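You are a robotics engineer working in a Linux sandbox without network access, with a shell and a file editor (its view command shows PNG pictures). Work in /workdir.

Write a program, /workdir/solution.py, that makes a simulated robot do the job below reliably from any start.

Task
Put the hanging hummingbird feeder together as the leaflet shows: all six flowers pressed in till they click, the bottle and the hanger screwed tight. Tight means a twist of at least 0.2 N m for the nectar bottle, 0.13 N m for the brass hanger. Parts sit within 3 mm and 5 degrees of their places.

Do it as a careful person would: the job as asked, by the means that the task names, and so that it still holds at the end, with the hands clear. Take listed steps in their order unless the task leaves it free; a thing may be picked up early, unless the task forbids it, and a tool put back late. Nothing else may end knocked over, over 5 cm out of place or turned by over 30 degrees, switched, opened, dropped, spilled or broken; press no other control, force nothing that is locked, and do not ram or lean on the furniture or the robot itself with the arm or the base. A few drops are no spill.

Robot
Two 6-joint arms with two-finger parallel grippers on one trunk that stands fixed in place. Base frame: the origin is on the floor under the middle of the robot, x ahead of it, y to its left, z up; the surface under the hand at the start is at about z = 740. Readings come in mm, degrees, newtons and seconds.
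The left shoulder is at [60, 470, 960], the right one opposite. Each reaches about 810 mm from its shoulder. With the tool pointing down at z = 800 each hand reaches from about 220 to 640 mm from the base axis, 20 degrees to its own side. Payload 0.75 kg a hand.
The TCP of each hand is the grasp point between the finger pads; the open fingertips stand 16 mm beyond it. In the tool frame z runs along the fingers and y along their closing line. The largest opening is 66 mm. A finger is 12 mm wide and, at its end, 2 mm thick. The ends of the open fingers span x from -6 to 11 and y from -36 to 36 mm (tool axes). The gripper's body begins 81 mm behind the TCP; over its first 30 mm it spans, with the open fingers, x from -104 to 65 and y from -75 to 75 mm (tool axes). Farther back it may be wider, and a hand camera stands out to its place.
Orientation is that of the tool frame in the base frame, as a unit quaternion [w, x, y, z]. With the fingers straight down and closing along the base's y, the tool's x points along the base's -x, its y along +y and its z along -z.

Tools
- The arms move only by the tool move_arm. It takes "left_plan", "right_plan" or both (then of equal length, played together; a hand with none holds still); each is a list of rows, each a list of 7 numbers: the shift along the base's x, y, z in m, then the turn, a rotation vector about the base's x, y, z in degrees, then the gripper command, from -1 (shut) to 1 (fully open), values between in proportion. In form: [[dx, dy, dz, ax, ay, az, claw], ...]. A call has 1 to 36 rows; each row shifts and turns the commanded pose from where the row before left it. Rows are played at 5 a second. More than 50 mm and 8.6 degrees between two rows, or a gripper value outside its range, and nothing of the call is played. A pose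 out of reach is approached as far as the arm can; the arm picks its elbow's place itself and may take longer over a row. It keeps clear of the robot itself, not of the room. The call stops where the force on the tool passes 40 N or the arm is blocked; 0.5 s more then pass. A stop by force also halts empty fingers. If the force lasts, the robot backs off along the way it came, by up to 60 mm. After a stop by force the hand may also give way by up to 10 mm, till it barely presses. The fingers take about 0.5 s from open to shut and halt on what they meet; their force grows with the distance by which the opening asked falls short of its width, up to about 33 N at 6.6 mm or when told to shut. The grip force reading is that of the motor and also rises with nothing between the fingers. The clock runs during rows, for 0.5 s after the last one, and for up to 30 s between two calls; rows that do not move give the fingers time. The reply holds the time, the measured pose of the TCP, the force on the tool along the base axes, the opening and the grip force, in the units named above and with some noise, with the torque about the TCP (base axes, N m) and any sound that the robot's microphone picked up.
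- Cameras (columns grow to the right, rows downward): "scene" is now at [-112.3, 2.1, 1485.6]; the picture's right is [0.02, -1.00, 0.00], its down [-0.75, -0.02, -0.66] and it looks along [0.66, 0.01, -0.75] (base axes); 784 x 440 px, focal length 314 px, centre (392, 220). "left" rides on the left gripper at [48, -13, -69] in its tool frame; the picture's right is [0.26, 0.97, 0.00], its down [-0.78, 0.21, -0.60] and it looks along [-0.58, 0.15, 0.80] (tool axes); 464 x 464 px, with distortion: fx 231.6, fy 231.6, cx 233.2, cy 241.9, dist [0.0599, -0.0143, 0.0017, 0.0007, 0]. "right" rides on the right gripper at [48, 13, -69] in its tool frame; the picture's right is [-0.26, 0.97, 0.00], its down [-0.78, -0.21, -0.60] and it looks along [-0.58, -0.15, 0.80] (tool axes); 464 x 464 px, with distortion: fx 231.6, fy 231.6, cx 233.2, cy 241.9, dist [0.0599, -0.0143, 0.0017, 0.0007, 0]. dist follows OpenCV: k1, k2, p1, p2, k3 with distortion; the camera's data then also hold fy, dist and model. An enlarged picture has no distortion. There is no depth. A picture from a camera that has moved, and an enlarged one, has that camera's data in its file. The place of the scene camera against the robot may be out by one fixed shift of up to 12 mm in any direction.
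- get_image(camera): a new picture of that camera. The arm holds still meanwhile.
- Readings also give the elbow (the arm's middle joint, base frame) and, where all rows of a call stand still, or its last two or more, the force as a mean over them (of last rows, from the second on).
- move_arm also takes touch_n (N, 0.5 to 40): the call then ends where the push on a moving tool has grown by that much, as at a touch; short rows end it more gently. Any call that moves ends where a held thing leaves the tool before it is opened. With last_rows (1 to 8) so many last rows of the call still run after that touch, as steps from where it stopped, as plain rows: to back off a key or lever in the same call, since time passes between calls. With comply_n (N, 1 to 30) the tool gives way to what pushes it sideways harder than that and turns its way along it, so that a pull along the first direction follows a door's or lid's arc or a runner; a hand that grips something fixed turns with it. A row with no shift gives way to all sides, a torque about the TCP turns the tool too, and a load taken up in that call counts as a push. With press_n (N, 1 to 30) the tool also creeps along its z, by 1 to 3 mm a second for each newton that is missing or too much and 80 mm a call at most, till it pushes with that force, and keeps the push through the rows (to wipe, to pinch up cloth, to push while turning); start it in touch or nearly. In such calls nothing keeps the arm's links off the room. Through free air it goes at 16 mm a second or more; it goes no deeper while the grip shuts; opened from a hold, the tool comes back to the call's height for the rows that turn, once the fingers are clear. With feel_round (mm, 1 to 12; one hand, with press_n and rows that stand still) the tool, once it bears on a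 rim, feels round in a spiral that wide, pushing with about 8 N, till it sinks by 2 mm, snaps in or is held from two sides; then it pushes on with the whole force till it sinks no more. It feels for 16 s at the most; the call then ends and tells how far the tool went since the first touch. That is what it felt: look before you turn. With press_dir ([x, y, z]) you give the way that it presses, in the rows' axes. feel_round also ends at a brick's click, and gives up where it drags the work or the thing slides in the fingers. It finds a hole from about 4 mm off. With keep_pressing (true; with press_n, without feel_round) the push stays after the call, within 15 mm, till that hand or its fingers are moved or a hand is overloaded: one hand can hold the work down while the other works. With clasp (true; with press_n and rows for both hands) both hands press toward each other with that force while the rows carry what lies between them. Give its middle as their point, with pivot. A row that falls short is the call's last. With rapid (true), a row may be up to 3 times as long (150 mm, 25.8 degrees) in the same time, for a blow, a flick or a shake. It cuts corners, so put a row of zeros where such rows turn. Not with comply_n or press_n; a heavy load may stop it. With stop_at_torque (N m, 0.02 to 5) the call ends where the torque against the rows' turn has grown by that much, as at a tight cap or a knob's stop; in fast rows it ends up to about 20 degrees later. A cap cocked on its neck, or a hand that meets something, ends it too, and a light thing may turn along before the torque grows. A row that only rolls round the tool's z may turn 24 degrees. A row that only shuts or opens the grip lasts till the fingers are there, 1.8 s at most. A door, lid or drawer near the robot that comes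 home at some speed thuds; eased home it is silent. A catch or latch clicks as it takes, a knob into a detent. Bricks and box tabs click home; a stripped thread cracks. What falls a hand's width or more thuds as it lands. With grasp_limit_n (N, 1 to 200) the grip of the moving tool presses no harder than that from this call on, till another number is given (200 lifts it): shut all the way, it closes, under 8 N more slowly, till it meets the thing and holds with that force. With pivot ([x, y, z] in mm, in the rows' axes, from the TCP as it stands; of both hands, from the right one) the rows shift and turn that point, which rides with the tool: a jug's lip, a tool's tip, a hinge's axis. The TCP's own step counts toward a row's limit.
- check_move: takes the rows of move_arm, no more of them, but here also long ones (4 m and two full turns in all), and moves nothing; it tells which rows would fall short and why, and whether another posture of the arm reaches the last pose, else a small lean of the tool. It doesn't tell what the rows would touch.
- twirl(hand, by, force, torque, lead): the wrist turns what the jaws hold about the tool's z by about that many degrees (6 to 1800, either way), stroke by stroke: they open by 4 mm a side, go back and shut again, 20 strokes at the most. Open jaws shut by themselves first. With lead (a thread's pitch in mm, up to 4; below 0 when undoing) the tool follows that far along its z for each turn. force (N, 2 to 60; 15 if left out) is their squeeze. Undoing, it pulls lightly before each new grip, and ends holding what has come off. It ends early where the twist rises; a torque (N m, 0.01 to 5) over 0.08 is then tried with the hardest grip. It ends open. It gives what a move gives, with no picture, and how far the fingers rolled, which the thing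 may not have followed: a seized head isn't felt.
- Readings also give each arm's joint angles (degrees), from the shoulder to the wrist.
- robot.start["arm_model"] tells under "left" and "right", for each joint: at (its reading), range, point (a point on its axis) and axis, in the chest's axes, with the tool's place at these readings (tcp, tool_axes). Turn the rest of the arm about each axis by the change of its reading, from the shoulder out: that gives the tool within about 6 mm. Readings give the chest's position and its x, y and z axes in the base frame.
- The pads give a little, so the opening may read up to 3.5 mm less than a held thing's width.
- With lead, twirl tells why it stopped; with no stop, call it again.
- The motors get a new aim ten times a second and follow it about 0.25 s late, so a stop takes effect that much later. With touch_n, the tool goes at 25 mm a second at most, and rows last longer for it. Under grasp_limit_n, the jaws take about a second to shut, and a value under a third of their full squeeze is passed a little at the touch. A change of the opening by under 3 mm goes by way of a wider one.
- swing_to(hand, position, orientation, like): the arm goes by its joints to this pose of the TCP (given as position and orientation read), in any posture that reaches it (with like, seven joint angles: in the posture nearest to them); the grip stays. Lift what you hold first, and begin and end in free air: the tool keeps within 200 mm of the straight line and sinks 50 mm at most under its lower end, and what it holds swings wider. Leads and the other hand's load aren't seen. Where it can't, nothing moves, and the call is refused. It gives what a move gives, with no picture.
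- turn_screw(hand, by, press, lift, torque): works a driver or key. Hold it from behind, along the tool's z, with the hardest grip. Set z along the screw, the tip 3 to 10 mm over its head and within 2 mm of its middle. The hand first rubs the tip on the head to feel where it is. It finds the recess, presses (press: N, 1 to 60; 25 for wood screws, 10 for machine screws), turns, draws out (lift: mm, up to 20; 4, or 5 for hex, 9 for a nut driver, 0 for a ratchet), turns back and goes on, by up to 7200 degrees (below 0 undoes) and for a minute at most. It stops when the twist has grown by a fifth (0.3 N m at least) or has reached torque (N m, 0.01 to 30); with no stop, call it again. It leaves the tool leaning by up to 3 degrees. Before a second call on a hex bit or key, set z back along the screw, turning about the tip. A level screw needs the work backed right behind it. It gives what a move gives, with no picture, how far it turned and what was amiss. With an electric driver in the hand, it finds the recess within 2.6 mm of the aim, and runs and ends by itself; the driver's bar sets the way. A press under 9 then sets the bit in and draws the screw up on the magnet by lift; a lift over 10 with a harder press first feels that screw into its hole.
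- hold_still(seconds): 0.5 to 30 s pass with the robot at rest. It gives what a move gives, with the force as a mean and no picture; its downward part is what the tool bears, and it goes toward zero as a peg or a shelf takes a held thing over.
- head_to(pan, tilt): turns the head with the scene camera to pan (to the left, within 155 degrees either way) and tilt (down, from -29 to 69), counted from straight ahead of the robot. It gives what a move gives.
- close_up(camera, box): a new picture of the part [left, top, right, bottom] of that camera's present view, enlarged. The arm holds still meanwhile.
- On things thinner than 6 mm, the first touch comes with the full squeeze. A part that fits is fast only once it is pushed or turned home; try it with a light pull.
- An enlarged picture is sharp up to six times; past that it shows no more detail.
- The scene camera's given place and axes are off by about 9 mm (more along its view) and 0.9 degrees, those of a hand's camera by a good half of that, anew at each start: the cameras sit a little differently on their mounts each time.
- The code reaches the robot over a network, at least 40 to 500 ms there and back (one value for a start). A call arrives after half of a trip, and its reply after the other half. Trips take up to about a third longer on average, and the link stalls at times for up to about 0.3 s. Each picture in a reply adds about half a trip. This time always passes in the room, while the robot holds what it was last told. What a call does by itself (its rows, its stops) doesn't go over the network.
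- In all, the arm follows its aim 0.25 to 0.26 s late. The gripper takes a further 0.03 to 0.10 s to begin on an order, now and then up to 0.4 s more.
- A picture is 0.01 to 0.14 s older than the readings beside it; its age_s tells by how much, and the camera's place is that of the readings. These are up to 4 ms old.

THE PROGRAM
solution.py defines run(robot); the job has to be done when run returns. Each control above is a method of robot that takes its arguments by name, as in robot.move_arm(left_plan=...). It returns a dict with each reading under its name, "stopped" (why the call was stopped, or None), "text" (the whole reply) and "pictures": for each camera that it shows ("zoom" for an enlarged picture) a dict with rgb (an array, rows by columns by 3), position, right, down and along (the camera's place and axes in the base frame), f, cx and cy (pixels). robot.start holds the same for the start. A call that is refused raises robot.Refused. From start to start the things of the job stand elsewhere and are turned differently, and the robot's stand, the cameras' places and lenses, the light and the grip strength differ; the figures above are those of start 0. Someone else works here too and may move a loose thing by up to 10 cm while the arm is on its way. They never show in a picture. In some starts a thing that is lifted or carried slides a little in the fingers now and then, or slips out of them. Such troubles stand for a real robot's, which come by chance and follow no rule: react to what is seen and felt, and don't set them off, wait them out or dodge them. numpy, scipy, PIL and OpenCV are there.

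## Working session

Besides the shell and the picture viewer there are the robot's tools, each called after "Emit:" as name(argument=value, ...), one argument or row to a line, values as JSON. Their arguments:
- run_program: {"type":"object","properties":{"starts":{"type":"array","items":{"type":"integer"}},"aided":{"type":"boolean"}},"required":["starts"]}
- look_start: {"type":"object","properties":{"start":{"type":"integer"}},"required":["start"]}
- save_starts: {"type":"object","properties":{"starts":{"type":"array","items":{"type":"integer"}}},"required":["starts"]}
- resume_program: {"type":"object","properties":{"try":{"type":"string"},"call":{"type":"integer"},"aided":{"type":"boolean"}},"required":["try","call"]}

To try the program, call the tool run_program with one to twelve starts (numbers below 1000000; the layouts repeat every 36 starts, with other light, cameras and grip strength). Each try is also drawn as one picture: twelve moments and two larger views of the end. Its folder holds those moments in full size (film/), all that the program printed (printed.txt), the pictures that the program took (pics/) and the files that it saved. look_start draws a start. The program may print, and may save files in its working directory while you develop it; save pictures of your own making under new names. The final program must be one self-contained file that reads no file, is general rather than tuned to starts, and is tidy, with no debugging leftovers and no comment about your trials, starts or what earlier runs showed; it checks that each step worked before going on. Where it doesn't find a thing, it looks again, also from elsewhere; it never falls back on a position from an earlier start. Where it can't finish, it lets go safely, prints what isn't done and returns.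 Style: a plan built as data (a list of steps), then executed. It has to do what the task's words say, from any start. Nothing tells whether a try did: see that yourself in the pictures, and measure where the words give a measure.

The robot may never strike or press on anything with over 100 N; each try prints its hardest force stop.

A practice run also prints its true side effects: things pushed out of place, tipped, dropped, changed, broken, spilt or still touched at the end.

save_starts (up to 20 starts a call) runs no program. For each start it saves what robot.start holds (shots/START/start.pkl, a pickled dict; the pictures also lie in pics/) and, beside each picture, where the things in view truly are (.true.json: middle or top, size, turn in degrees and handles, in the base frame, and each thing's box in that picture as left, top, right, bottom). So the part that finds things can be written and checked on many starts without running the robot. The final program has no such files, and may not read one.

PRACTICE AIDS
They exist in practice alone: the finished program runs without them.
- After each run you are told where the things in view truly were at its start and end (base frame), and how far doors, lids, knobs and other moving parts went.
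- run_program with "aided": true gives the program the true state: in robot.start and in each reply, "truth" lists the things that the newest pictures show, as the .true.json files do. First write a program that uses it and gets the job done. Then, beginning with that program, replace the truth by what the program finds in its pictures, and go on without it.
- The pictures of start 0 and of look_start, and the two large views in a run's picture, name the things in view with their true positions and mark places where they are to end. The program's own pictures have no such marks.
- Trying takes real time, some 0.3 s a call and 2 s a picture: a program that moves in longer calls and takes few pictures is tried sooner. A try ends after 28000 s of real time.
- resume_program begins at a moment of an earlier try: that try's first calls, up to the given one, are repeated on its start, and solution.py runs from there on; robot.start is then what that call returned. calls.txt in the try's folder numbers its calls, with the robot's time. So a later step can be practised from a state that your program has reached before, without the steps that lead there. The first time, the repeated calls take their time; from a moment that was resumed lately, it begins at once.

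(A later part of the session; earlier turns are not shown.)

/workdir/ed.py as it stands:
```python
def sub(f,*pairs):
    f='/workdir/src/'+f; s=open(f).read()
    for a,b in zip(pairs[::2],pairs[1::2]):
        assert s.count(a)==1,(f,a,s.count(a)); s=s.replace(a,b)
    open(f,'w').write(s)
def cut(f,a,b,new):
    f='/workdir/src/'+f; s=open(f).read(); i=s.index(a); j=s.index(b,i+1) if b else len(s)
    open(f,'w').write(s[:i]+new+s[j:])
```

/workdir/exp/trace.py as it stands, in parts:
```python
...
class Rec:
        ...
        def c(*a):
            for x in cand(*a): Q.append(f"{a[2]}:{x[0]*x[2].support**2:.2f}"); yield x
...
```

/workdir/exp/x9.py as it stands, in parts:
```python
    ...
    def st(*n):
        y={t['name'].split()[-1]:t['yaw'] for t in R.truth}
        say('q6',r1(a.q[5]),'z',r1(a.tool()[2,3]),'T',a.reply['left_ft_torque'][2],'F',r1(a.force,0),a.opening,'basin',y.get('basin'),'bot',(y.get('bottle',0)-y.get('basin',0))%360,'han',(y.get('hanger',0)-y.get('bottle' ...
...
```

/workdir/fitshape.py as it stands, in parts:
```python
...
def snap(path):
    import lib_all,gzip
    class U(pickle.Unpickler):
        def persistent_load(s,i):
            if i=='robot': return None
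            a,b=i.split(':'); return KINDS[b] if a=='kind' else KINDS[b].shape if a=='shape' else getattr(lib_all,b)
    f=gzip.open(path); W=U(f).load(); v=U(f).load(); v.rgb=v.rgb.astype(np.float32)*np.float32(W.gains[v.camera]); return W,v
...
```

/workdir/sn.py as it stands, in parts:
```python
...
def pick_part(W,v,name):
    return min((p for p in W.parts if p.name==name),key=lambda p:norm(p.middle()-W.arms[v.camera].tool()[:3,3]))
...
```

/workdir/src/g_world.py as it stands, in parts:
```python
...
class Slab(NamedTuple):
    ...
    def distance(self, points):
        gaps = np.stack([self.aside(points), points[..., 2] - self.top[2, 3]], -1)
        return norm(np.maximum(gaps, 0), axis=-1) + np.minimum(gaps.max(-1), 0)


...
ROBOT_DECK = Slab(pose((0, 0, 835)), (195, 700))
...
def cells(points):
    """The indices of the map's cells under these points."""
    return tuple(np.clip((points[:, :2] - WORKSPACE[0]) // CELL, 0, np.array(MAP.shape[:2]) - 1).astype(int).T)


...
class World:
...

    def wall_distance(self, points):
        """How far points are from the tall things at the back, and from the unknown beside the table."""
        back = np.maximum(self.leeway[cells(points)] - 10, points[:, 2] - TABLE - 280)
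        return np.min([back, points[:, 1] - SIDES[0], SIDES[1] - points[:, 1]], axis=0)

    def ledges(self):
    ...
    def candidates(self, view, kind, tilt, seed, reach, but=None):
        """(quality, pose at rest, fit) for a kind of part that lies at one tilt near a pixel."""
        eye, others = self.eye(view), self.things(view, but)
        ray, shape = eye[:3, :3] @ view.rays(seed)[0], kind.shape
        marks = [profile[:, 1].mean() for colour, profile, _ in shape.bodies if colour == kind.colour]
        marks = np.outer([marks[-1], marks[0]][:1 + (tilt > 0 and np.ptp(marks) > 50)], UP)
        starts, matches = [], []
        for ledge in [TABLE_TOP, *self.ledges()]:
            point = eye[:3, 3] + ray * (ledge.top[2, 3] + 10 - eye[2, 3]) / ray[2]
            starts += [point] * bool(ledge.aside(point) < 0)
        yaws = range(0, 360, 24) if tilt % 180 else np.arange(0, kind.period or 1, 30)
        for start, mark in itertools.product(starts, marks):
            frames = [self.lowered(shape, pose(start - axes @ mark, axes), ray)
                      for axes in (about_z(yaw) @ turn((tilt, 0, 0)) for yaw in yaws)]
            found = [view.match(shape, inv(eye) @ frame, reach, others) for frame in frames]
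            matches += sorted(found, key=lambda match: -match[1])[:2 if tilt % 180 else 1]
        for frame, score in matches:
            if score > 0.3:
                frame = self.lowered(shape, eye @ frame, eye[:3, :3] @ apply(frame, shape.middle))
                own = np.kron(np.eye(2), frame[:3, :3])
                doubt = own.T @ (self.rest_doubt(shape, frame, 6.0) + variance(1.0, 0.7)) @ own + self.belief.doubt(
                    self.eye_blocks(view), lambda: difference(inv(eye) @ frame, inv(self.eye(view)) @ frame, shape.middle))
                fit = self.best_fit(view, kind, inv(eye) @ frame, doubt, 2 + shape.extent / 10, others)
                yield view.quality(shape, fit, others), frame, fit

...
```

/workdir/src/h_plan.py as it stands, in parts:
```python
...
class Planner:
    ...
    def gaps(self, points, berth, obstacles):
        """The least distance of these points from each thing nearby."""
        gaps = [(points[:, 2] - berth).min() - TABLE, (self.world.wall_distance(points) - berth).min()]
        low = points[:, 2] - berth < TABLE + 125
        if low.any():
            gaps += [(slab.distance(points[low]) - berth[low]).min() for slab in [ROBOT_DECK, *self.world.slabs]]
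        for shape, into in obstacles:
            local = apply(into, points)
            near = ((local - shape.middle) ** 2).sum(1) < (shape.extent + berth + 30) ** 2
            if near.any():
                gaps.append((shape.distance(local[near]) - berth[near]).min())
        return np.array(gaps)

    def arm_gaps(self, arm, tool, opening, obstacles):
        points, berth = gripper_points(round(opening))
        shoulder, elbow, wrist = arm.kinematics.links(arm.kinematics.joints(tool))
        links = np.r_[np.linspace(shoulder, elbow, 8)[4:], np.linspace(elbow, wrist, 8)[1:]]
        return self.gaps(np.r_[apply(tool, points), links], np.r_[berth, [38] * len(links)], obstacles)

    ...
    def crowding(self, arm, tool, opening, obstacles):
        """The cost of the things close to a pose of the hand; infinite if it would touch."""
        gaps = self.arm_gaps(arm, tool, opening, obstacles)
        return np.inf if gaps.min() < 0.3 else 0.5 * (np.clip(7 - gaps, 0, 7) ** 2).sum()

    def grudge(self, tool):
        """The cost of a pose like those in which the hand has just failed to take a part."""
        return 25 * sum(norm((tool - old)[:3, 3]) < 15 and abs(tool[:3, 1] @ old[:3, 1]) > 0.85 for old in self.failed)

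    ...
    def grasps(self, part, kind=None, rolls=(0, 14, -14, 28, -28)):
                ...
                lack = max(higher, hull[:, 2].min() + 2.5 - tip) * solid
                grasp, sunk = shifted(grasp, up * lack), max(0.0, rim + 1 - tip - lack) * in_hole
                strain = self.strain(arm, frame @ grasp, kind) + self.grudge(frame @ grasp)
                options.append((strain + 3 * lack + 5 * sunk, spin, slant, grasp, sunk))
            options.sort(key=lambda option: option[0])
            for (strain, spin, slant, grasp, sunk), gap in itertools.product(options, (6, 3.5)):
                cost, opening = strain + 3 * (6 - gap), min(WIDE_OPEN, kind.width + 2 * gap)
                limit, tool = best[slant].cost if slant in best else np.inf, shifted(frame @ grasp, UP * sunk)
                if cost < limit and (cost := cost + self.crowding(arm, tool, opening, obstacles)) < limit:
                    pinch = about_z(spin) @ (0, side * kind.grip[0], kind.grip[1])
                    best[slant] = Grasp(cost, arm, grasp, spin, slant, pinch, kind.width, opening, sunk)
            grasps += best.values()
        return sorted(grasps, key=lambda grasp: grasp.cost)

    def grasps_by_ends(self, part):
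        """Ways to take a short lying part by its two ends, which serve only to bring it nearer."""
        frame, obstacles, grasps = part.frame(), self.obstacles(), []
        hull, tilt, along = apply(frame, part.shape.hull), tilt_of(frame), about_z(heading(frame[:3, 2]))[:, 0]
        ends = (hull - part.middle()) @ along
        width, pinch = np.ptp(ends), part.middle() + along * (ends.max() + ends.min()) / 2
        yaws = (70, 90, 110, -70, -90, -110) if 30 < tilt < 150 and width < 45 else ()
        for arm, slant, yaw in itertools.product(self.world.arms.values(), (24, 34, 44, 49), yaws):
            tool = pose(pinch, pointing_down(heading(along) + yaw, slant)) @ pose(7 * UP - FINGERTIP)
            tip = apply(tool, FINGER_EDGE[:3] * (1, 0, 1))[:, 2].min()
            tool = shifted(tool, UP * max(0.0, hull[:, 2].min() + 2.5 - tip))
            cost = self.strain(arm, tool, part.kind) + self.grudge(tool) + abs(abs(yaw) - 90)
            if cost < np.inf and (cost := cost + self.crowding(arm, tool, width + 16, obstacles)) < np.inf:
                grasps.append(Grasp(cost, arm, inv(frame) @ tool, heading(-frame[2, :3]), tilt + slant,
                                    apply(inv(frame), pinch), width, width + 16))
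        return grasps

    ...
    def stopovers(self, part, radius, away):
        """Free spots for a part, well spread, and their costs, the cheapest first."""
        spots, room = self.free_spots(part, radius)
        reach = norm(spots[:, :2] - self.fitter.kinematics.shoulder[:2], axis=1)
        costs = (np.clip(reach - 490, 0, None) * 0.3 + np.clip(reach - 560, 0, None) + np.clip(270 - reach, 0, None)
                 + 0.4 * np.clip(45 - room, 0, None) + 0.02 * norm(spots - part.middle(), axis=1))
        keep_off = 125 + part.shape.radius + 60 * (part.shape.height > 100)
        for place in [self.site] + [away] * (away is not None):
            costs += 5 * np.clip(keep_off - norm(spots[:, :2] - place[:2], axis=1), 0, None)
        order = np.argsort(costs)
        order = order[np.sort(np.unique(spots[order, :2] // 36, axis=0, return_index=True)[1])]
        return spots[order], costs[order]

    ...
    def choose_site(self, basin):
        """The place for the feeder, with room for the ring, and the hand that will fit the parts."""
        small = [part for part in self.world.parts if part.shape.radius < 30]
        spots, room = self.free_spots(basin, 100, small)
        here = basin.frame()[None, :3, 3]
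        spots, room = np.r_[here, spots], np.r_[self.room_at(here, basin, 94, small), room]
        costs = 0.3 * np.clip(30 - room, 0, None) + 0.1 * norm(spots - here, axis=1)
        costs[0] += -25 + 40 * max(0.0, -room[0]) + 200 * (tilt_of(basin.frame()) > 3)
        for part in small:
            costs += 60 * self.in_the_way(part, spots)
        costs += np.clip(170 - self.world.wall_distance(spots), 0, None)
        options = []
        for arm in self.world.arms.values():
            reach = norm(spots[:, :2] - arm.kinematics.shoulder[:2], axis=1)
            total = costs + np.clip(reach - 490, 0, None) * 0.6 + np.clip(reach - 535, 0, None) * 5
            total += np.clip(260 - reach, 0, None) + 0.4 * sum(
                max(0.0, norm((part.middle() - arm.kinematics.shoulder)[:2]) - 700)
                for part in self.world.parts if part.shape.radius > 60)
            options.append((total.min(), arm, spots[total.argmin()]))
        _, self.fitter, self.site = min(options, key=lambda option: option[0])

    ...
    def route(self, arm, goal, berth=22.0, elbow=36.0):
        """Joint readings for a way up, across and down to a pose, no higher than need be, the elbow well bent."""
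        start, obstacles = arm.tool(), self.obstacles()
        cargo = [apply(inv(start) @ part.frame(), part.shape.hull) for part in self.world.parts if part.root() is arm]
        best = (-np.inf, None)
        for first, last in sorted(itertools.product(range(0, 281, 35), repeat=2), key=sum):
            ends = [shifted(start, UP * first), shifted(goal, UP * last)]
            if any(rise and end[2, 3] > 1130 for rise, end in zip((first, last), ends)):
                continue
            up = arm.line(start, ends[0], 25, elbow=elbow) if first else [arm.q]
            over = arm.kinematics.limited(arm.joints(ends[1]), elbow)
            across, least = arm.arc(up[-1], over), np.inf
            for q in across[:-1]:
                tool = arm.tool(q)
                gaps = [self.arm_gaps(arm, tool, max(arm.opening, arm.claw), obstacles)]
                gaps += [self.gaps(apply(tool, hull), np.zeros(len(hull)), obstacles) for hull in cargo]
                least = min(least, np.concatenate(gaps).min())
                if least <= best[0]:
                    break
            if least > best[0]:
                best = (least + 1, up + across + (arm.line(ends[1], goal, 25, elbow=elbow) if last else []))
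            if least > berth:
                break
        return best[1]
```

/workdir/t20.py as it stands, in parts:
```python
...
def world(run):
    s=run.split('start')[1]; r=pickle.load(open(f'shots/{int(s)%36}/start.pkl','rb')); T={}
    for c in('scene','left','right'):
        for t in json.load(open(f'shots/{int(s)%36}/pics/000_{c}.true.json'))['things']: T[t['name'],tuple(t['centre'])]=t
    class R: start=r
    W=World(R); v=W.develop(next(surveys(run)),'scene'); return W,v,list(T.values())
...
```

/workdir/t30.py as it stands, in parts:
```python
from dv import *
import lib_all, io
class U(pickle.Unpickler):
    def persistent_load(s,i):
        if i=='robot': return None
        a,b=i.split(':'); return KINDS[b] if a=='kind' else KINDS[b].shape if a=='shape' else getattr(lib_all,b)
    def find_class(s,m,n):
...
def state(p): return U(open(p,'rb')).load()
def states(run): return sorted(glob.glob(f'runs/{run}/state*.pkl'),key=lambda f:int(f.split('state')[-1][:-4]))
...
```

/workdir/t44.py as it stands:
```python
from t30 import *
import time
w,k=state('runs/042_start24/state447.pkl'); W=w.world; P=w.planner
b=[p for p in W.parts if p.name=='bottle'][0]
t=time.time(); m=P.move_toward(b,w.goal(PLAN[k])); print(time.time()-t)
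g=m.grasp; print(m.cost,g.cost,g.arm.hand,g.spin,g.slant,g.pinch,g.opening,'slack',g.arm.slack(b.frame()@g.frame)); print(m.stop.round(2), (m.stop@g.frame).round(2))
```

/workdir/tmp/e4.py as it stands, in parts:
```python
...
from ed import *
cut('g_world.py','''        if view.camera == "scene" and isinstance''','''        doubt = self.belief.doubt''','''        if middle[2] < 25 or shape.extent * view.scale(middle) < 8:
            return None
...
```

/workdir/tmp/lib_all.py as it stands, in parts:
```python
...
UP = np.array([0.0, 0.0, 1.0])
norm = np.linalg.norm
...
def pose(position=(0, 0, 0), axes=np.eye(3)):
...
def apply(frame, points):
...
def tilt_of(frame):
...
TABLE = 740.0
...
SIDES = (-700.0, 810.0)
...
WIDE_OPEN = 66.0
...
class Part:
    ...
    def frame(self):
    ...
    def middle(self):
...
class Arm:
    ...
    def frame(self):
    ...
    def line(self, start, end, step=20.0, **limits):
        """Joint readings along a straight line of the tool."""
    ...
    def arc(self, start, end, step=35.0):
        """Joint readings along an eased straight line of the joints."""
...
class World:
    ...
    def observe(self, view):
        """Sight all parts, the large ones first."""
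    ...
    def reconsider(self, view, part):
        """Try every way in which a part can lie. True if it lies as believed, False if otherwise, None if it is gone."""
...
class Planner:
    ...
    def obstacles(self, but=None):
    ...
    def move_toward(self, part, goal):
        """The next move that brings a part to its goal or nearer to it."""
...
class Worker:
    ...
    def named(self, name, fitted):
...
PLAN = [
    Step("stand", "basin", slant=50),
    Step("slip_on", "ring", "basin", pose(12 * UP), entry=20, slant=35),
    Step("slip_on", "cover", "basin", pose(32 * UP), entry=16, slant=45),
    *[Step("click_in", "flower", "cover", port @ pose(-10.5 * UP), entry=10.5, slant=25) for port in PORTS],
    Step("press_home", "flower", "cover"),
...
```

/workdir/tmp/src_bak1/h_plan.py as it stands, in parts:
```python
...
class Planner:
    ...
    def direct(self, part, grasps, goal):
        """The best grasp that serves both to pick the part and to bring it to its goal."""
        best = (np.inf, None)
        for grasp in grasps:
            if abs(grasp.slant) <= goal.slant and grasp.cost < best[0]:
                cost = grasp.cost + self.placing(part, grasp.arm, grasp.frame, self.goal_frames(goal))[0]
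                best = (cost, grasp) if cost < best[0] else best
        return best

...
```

```bash
cd /workdir && cat > tmp/e.py <<'E'
from ed import *
sub('g_world.py','''    def wall_distance(self, points):
        """How far points are from the tall things at the back, and from the unknown beside the table."""
''','''    def wall_distances(self, points):
        """How far points are from the tall things at the back, and from the unknown on either side of the table."""
''','''        return np.min([back, points[:, 1] - SIDES[0], SIDES[1] - points[:, 1]], axis=0)
''','''        return np.array([back, points[:, 1] - SIDES[0], SIDES[1] - points[:, 1]])
''','''        marks = np.outer([marks[-1], marks[0]][:1 + (tilt > 0 and np.ptp(marks) > 50)], UP)
''','''        marks = [shape.middle] if but else np.outer([marks[-1], marks[0]][:1 + (tilt > 0 and np.ptp(marks) > 50)], UP)
''')
cut('h_plan.py','''        gaps = [(points[:, 2] - berth).min() - TABLE''','''    def arm_gaps''','''        gaps = [(points[:, 2] - berth).min() - TABLE, *(self.world.wall_distances(points) - berth).min(1)]
        low = points[:, 2] - berth < TABLE + 125
        for slab in [ROBOT_DECK, *self.world.slabs]:
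            gaps.append((slab.distance(points[low]) - berth[low]).min() if low.any() else np.inf)
        for shape, into in obstacles:
            local = apply(into, points)
            near = ((local - shape.middle) ** 2).sum(1) < (shape.extent + berth + 30) ** 2
            gaps.append((shape.distance(local[near]) - berth[near]).min() if near.any() else np.inf)
        return np.array(gaps)

''')
sub('h_plan.py','"""The least distance of these points from each thing nearby."""','"""The least distance of these points from each thing; infinite from those far off."""',
'self.world.wall_distance(spots), 0','self.world.wall_distances(spots).min(0), 0',
'''        keep_off = 125''','''        costs += 0.3 * np.clip(1.4 * part.shape.extent - self.world.room[cells(spots)], 0, None)
        keep_off = 125''',
'''        best = (-np.inf, None)
        for first, last''','''        best = (np.inf, None)
        for first, last''')
cut('h_plan.py','''            across, least = arm.arc(up[-1], over), np.inf''',None,'''            across, least, risk = arm.arc(up[-1], over), np.inf, 0.0
            for q in across[:-1]:
                tool = arm.tool(q)
                gaps = [self.arm_gaps(arm, tool, max(arm.opening, arm.claw), obstacles)]
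                gaps += [self.gaps(apply(tool, hull), np.zeros(len(hull)), obstacles) for hull in cargo]
                least = np.minimum(least, np.min(gaps, axis=0))
                risk = (np.clip(berth - least, 0, None) + 4 * np.clip(10 - least, 0, 14)).sum()
                if risk >= best[0]:
                    break
            if risk < best[0]:
                best = (risk - 1, up + across + (arm.line(ends[1], goal, 25, elbow=elbow) if last else []))
            if best[0] < 0:
                break
        return best[1]
''')
E
python3 tmp/e.py && python3 -c "import dv" && grep -n "wall_distance" src/*.py; python3 t47.py | awk '/start/ {print} /gap/ {for(i=1;i<=NF;i++) if($i=="gap") printf "%s ",$(i+1)} END {print ""}'; python3 sn.py 045_20:27:bottle
```

```text
src/g_world.py:210:    def wall_distances(self, points):
src/h_plan.py:86:        gaps = [(points[:, 2] - berth).min() - TABLE, *(self.world.wall_distances(points) - berth).min(1)]
src/h_plan.py:317:        costs += np.clip(170 - self.world.wall_distances(spots).min(0), 0, None)
start q [-11.  12. 147.  60.  44.  21.] goal q [ 53.  28. 113. -26.  77. -29.] 41
22 36 37 38 36 34 35 41 49 48 44 42 43 49 58 67 76 82 86 65 26 start q [  22.   54.   92.   54.  105. -157.] goal q [ 36.   4. 118.  27.  59.  76.] 47
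12 30 52 70 68 63 56 48 39 32 30 31 37 45 54 62 67 68 72 75 78 80 60 32 
045_20:27:bottle sd [5.67 4.04 4.12 1.24 3.   7.01] reach 8.8 guess [-0.24  0.07 -2.5 ] fit [-0.12 -2.81 -0.26 -0.29 -1.72  0.87] sup 0.49 126
045_20:27:bottle sd [5.67 4.04 4.12 1.24 3.   7.01] reach 8.8 guess [ 0.  0. -0.] fit [-0.09 -2.87 -0.25 -0.29 -1.66  0.94] sup 0.48 125
045_20:27:bottle sd [6.33 4.09 4.99 1.65 8.95 7.06] reach 8.8 guess [-0.24  0.07 -2.5 ] fit [-0.1  -2.84 -0.26 -0.32 -1.67  0.61] sup 0.50 130
045_20:27:bottle sd [6.33 4.09 4.99 1.65 8.95 7.06] reach 8.8 guess [ 0.  0. -0.] fit [-0.15 -2.83 -0.25 -0.4  -1.67  0.74] sup 0.52 134
045_20:27:bottle sd [ 9.47  4.19  8.65  2.76 22.9   7.19] reach 8.8 guess [-0.24  0.07 -2.5 ] fit [-0.09 -2.89 -0.27 -0.4  -1.59  0.6 ] sup 0.49 127
045_20:27:bottle sd [ 9.47  4.19  8.65  2.76 22.9   7.19] reach 8.8 guess [ 0.  0. -0.] fit [-0.59 -2.44 -0.28 -0.65 -2.15  0.78] sup 0.52 134
  -> False False
```

View /workdir/tmp/m.png

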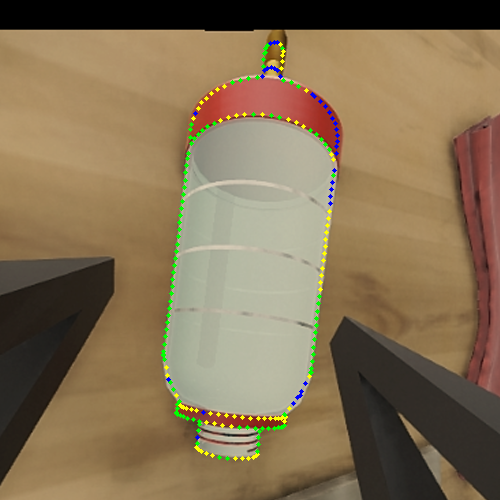

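```bash
cd /workdir && cat > t49.py <<'E'
from sn import *
import time
for n in (27,64,98):
    W,v=snap(f"runs/045_start20/snap{n}.gz"); p=pick_part(W,v,'bottle'); W.observe(v); c=W.candidates
    def cand(*a):
        for x in c(*a): print('   ',a[2],'%.2f %.2f'%(x[0],x[2].support)); yield x
    W.candidates=cand
    t=time.time(); r=W.reconsider(v,p); print(n,' reconsider',r,p.middle().round(1),tilt_of(p.frame()),time.time()-t)
E
python3 t49.py; cat t34.py | head -c 2200
```

```text
    0 0.04 0.09
    90 0.48 0.63
    90 0.43 0.58
27  reconsider False [660.4 111.6 770.2] 87.80398372796085 0.6047954559326172
    0 0.00 0.06
    90 0.02 0.05
64  reconsider None [290.  566.2 769.4] 90.40268054884467 0.29839110374450684
98  reconsider None [265.5 758.4 820.5] 0.28576581032879467 0.15762686729431152
from t30 import *
import re,multiprocessing as mp
def chain(a):
    run,name,tilt,seed=a; rng=np.random.default_rng(seed); d='runs/'+run.replace('_','_start')
    cps=re.findall(r'CHECKPOINT (\d+) (\w+)',open(d+'/trace.txt').read()); cp=[c for c,n in cps if n==name]
    if not cp: return 'skip'
    w,i=state(f'{d}/state{cp[-1 if seed<0 else 0]}.pkl'); W=w.world; P=w.planner; P.failed=[]; goal=w.goal(lib_all.PLAN[i])
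    L=w.named(name,False)
    if not L: return 'skip'
    p=L[rng.integers(len(L))]; home=p.middle()
    for _ in range(300):
        a=rng.uniform(0,360); at=home+about_z(a)@(rng.uniform(50,100),0,0)
        f=pose(at,about_z(rng.uniform(0,360))@about_y(tilt)@about_z(rng.uniform(0,72))); f=W.lowered(p.shape,shifted(f,at-apply(f,p.shape.middle)))
        h=apply(f,p.shape.hull)
        if np.ptp(W.floor(h))<1 and h[:,0].min()>255 and all(o is p or o.shape.distance(apply(inv(o.frame()),h)).min()>3 for o in W.parts): break
    p.put(f,variance(1,1)); far=min(norm((p.middle()-a.kinematics.shoulder)[:2]) for a in w.arms)
    o=[f'{run} {name} {tilt} s{seed} {np.round(p.middle()[:2]).astype(int)} far{far:.0f} h{heading(f[:3,2]):.0f}']
    for _ in range(6):
        m=P.move_toward(p,goal)
        if not m.part: m=P.unblock(p,goal)
        if not m.part: o.append('STUCK'); break
        o.append(f"{'' if m.part is p else m.part.name}{m.grasp.arm.hand[0]}{m.grasp.slant:.0f}{'ENDS' if m.grasp.width!=m.part.kind.width else ''}")
        if m.stop is None: break
        m.part.put(W.lowered(m.part.shape,lib_all.squared(m.stop,m.stop if tilt_of(m.stop)>30 else np.eye(4))),variance(1,1))
    else: o.append('LOOP')
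    return ' '.join(o)
runs=['036_37','036_40','036_43','036_44','036_45','036_46','041_38','041_39','041_42','041_49','041_50','041_51','041_53','041_54']
if __name__=='__main__':
    J=[(r,n,t,k*100+j) for k,r in enumerate(runs) for j,(n,t) in enumerate([('flower',47),('flower',90),('flower',180),('flower',90),('flower',47),('hanger',111),('hanger',111),('moat',90),('bottle',90)])]
    with mp.Pool(2) as p: R=[r for r in p.map(chain,J,1) if r!='skip']
    print(len(R),'chains'); print('\n'.join(r for r in R if 'STUCK' in r or 'LOOP' in r or 'ENDS' in
```

```bash
cd /workdir && cat > t50.py <<'E'
from t30 import *
import multiprocessing as mp
def one(f):
    w,k=state(f); W=w.world; P=w.planner; st=lib_all.PLAN[k]
    if not W.parts or st.action in('stand','press_home'): return ''
    goal=w.goal(st); L=sorted(w.named(st.part,False),key=lambda p:norm(p.middle()-goal.frame[:3,3]))
    if not L: return ''
    m=P.move_toward(L[0],goal)
    if not m.part: return f'{f} {st.part} NOMOVE'
    ob=P.obstacles(m.part); t=m.part.frame()@m.grasp.frame; names=['table','back','right','left','deck']+['slab']*len(W.slabs)+[p.name for p in W.parts if p is not m.part]
    G=np.min([P.arm_gaps(m.grasp.arm,t@pose(-UP*b),66,ob) for b in (m.part.kind.bite+22,50,75)],axis=0)
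    return f'{f} {st.part} slant {m.grasp.slant:.0f} '+' '.join(f'{n}:{g:.0f}' for n,g in zip(names,G) if g<6) if G.min()<6 else ''
if __name__=='__main__':
    F=[f for r in range(20,32) for f in states(f'042_start{r}')]
    with mp.Pool(2) as p: R=p.map(one,F,1)
    print(len(F)); print('\n'.join(r for r in R if r))
E
time python3 t50.py
```

```text
152
runs/042_start28/state503.pkl hanger slant 67 deck:6
runs/042_start29/state254.pkl flower slant 24 bottle:-1
real	3m34.878s
user	7m3.079s
sys	0m0.229s
```

```bash
cd /workdir && cat > tmp/e.py <<'E'
from ed import *
sub('h_plan.py','''    def grudge(self, tool):''','''    def hindrance(self, arm, tool, opening, obstacles):
        """The crowding of a grasp and of the way to it."""
        cost = self.crowding(arm, tool, opening, obstacles)
        return cost + (cost < np.inf and min(100.0, self.crowding(arm, tool @ pose(-65 * UP), WIDE_OPEN, obstacles)))

    def grudge(self, tool):''',
'if cost < limit and (cost := cost + self.crowding(arm, tool, opening, obstacles)) < limit:','if cost < limit and (cost := cost + self.hindrance(arm, tool, opening, obstacles)) < limit:',
'(cost := cost + self.crowding(arm, tool, width + 16, obstacles))','(cost := cost + self.hindrance(arm, tool, width + 16, obstacles))')
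E
python3 tmp/e.py && python3 -c "import dv" && python3 t44.py | head -2 && python3 t46.py | grep -v "^   " && python3 mk.py exp/trace.py exp/full.py && awk 'length>125' src/*.py
```

```text
1.2464756965637207
344.2490579090637 141.63124357028113 left 38.45908691426679 -90.14751418305556 [  0.   0. 148.] 19.4 slack 3.457145317186246
runs/042_start20/state23.pkl ring 313.51679110518955 (-130.83419700794838, array([289., 485., 779.]), 91.83419700794836) {(True, True, False): 730, (False, True, False): 605, (True, True, True): 261, (False, False, False): 431, (True, False, False): 182, (True, False, True): 215} 8.8
runs/042_start20/state123.pkl flower 256.76458026204006 (-135.0694063749706, array([406., 155., 780.]), 91.06940637497061) {(True, False, True): 22, (True, True, False): 2, (True, True, True): 11, (False, False, False): 23, (False, True, False): 8, (True, False, False): 6} 2.4
runs/042_start20/state254.pkl bottle 257.4689543307085 (-135.0839630137233, array([418., 155., 780.]), 91.0839630137233) {(True, True, True): 19, (True, False, True): 32, (False, False, False): 30, (False, True, False): 11, (True, True, False): 4} 2.5
runs/042_start20/state254.pkl bottle 257.4689543307085 (-135.0839630137233, array([418., 155., 780.]), 91.0839630137233) {(True, True, True): 19, (True, False, True): 32, (False, False, False): 30, (False, True, False): 11, (True, True, False): 4} 2.5
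```

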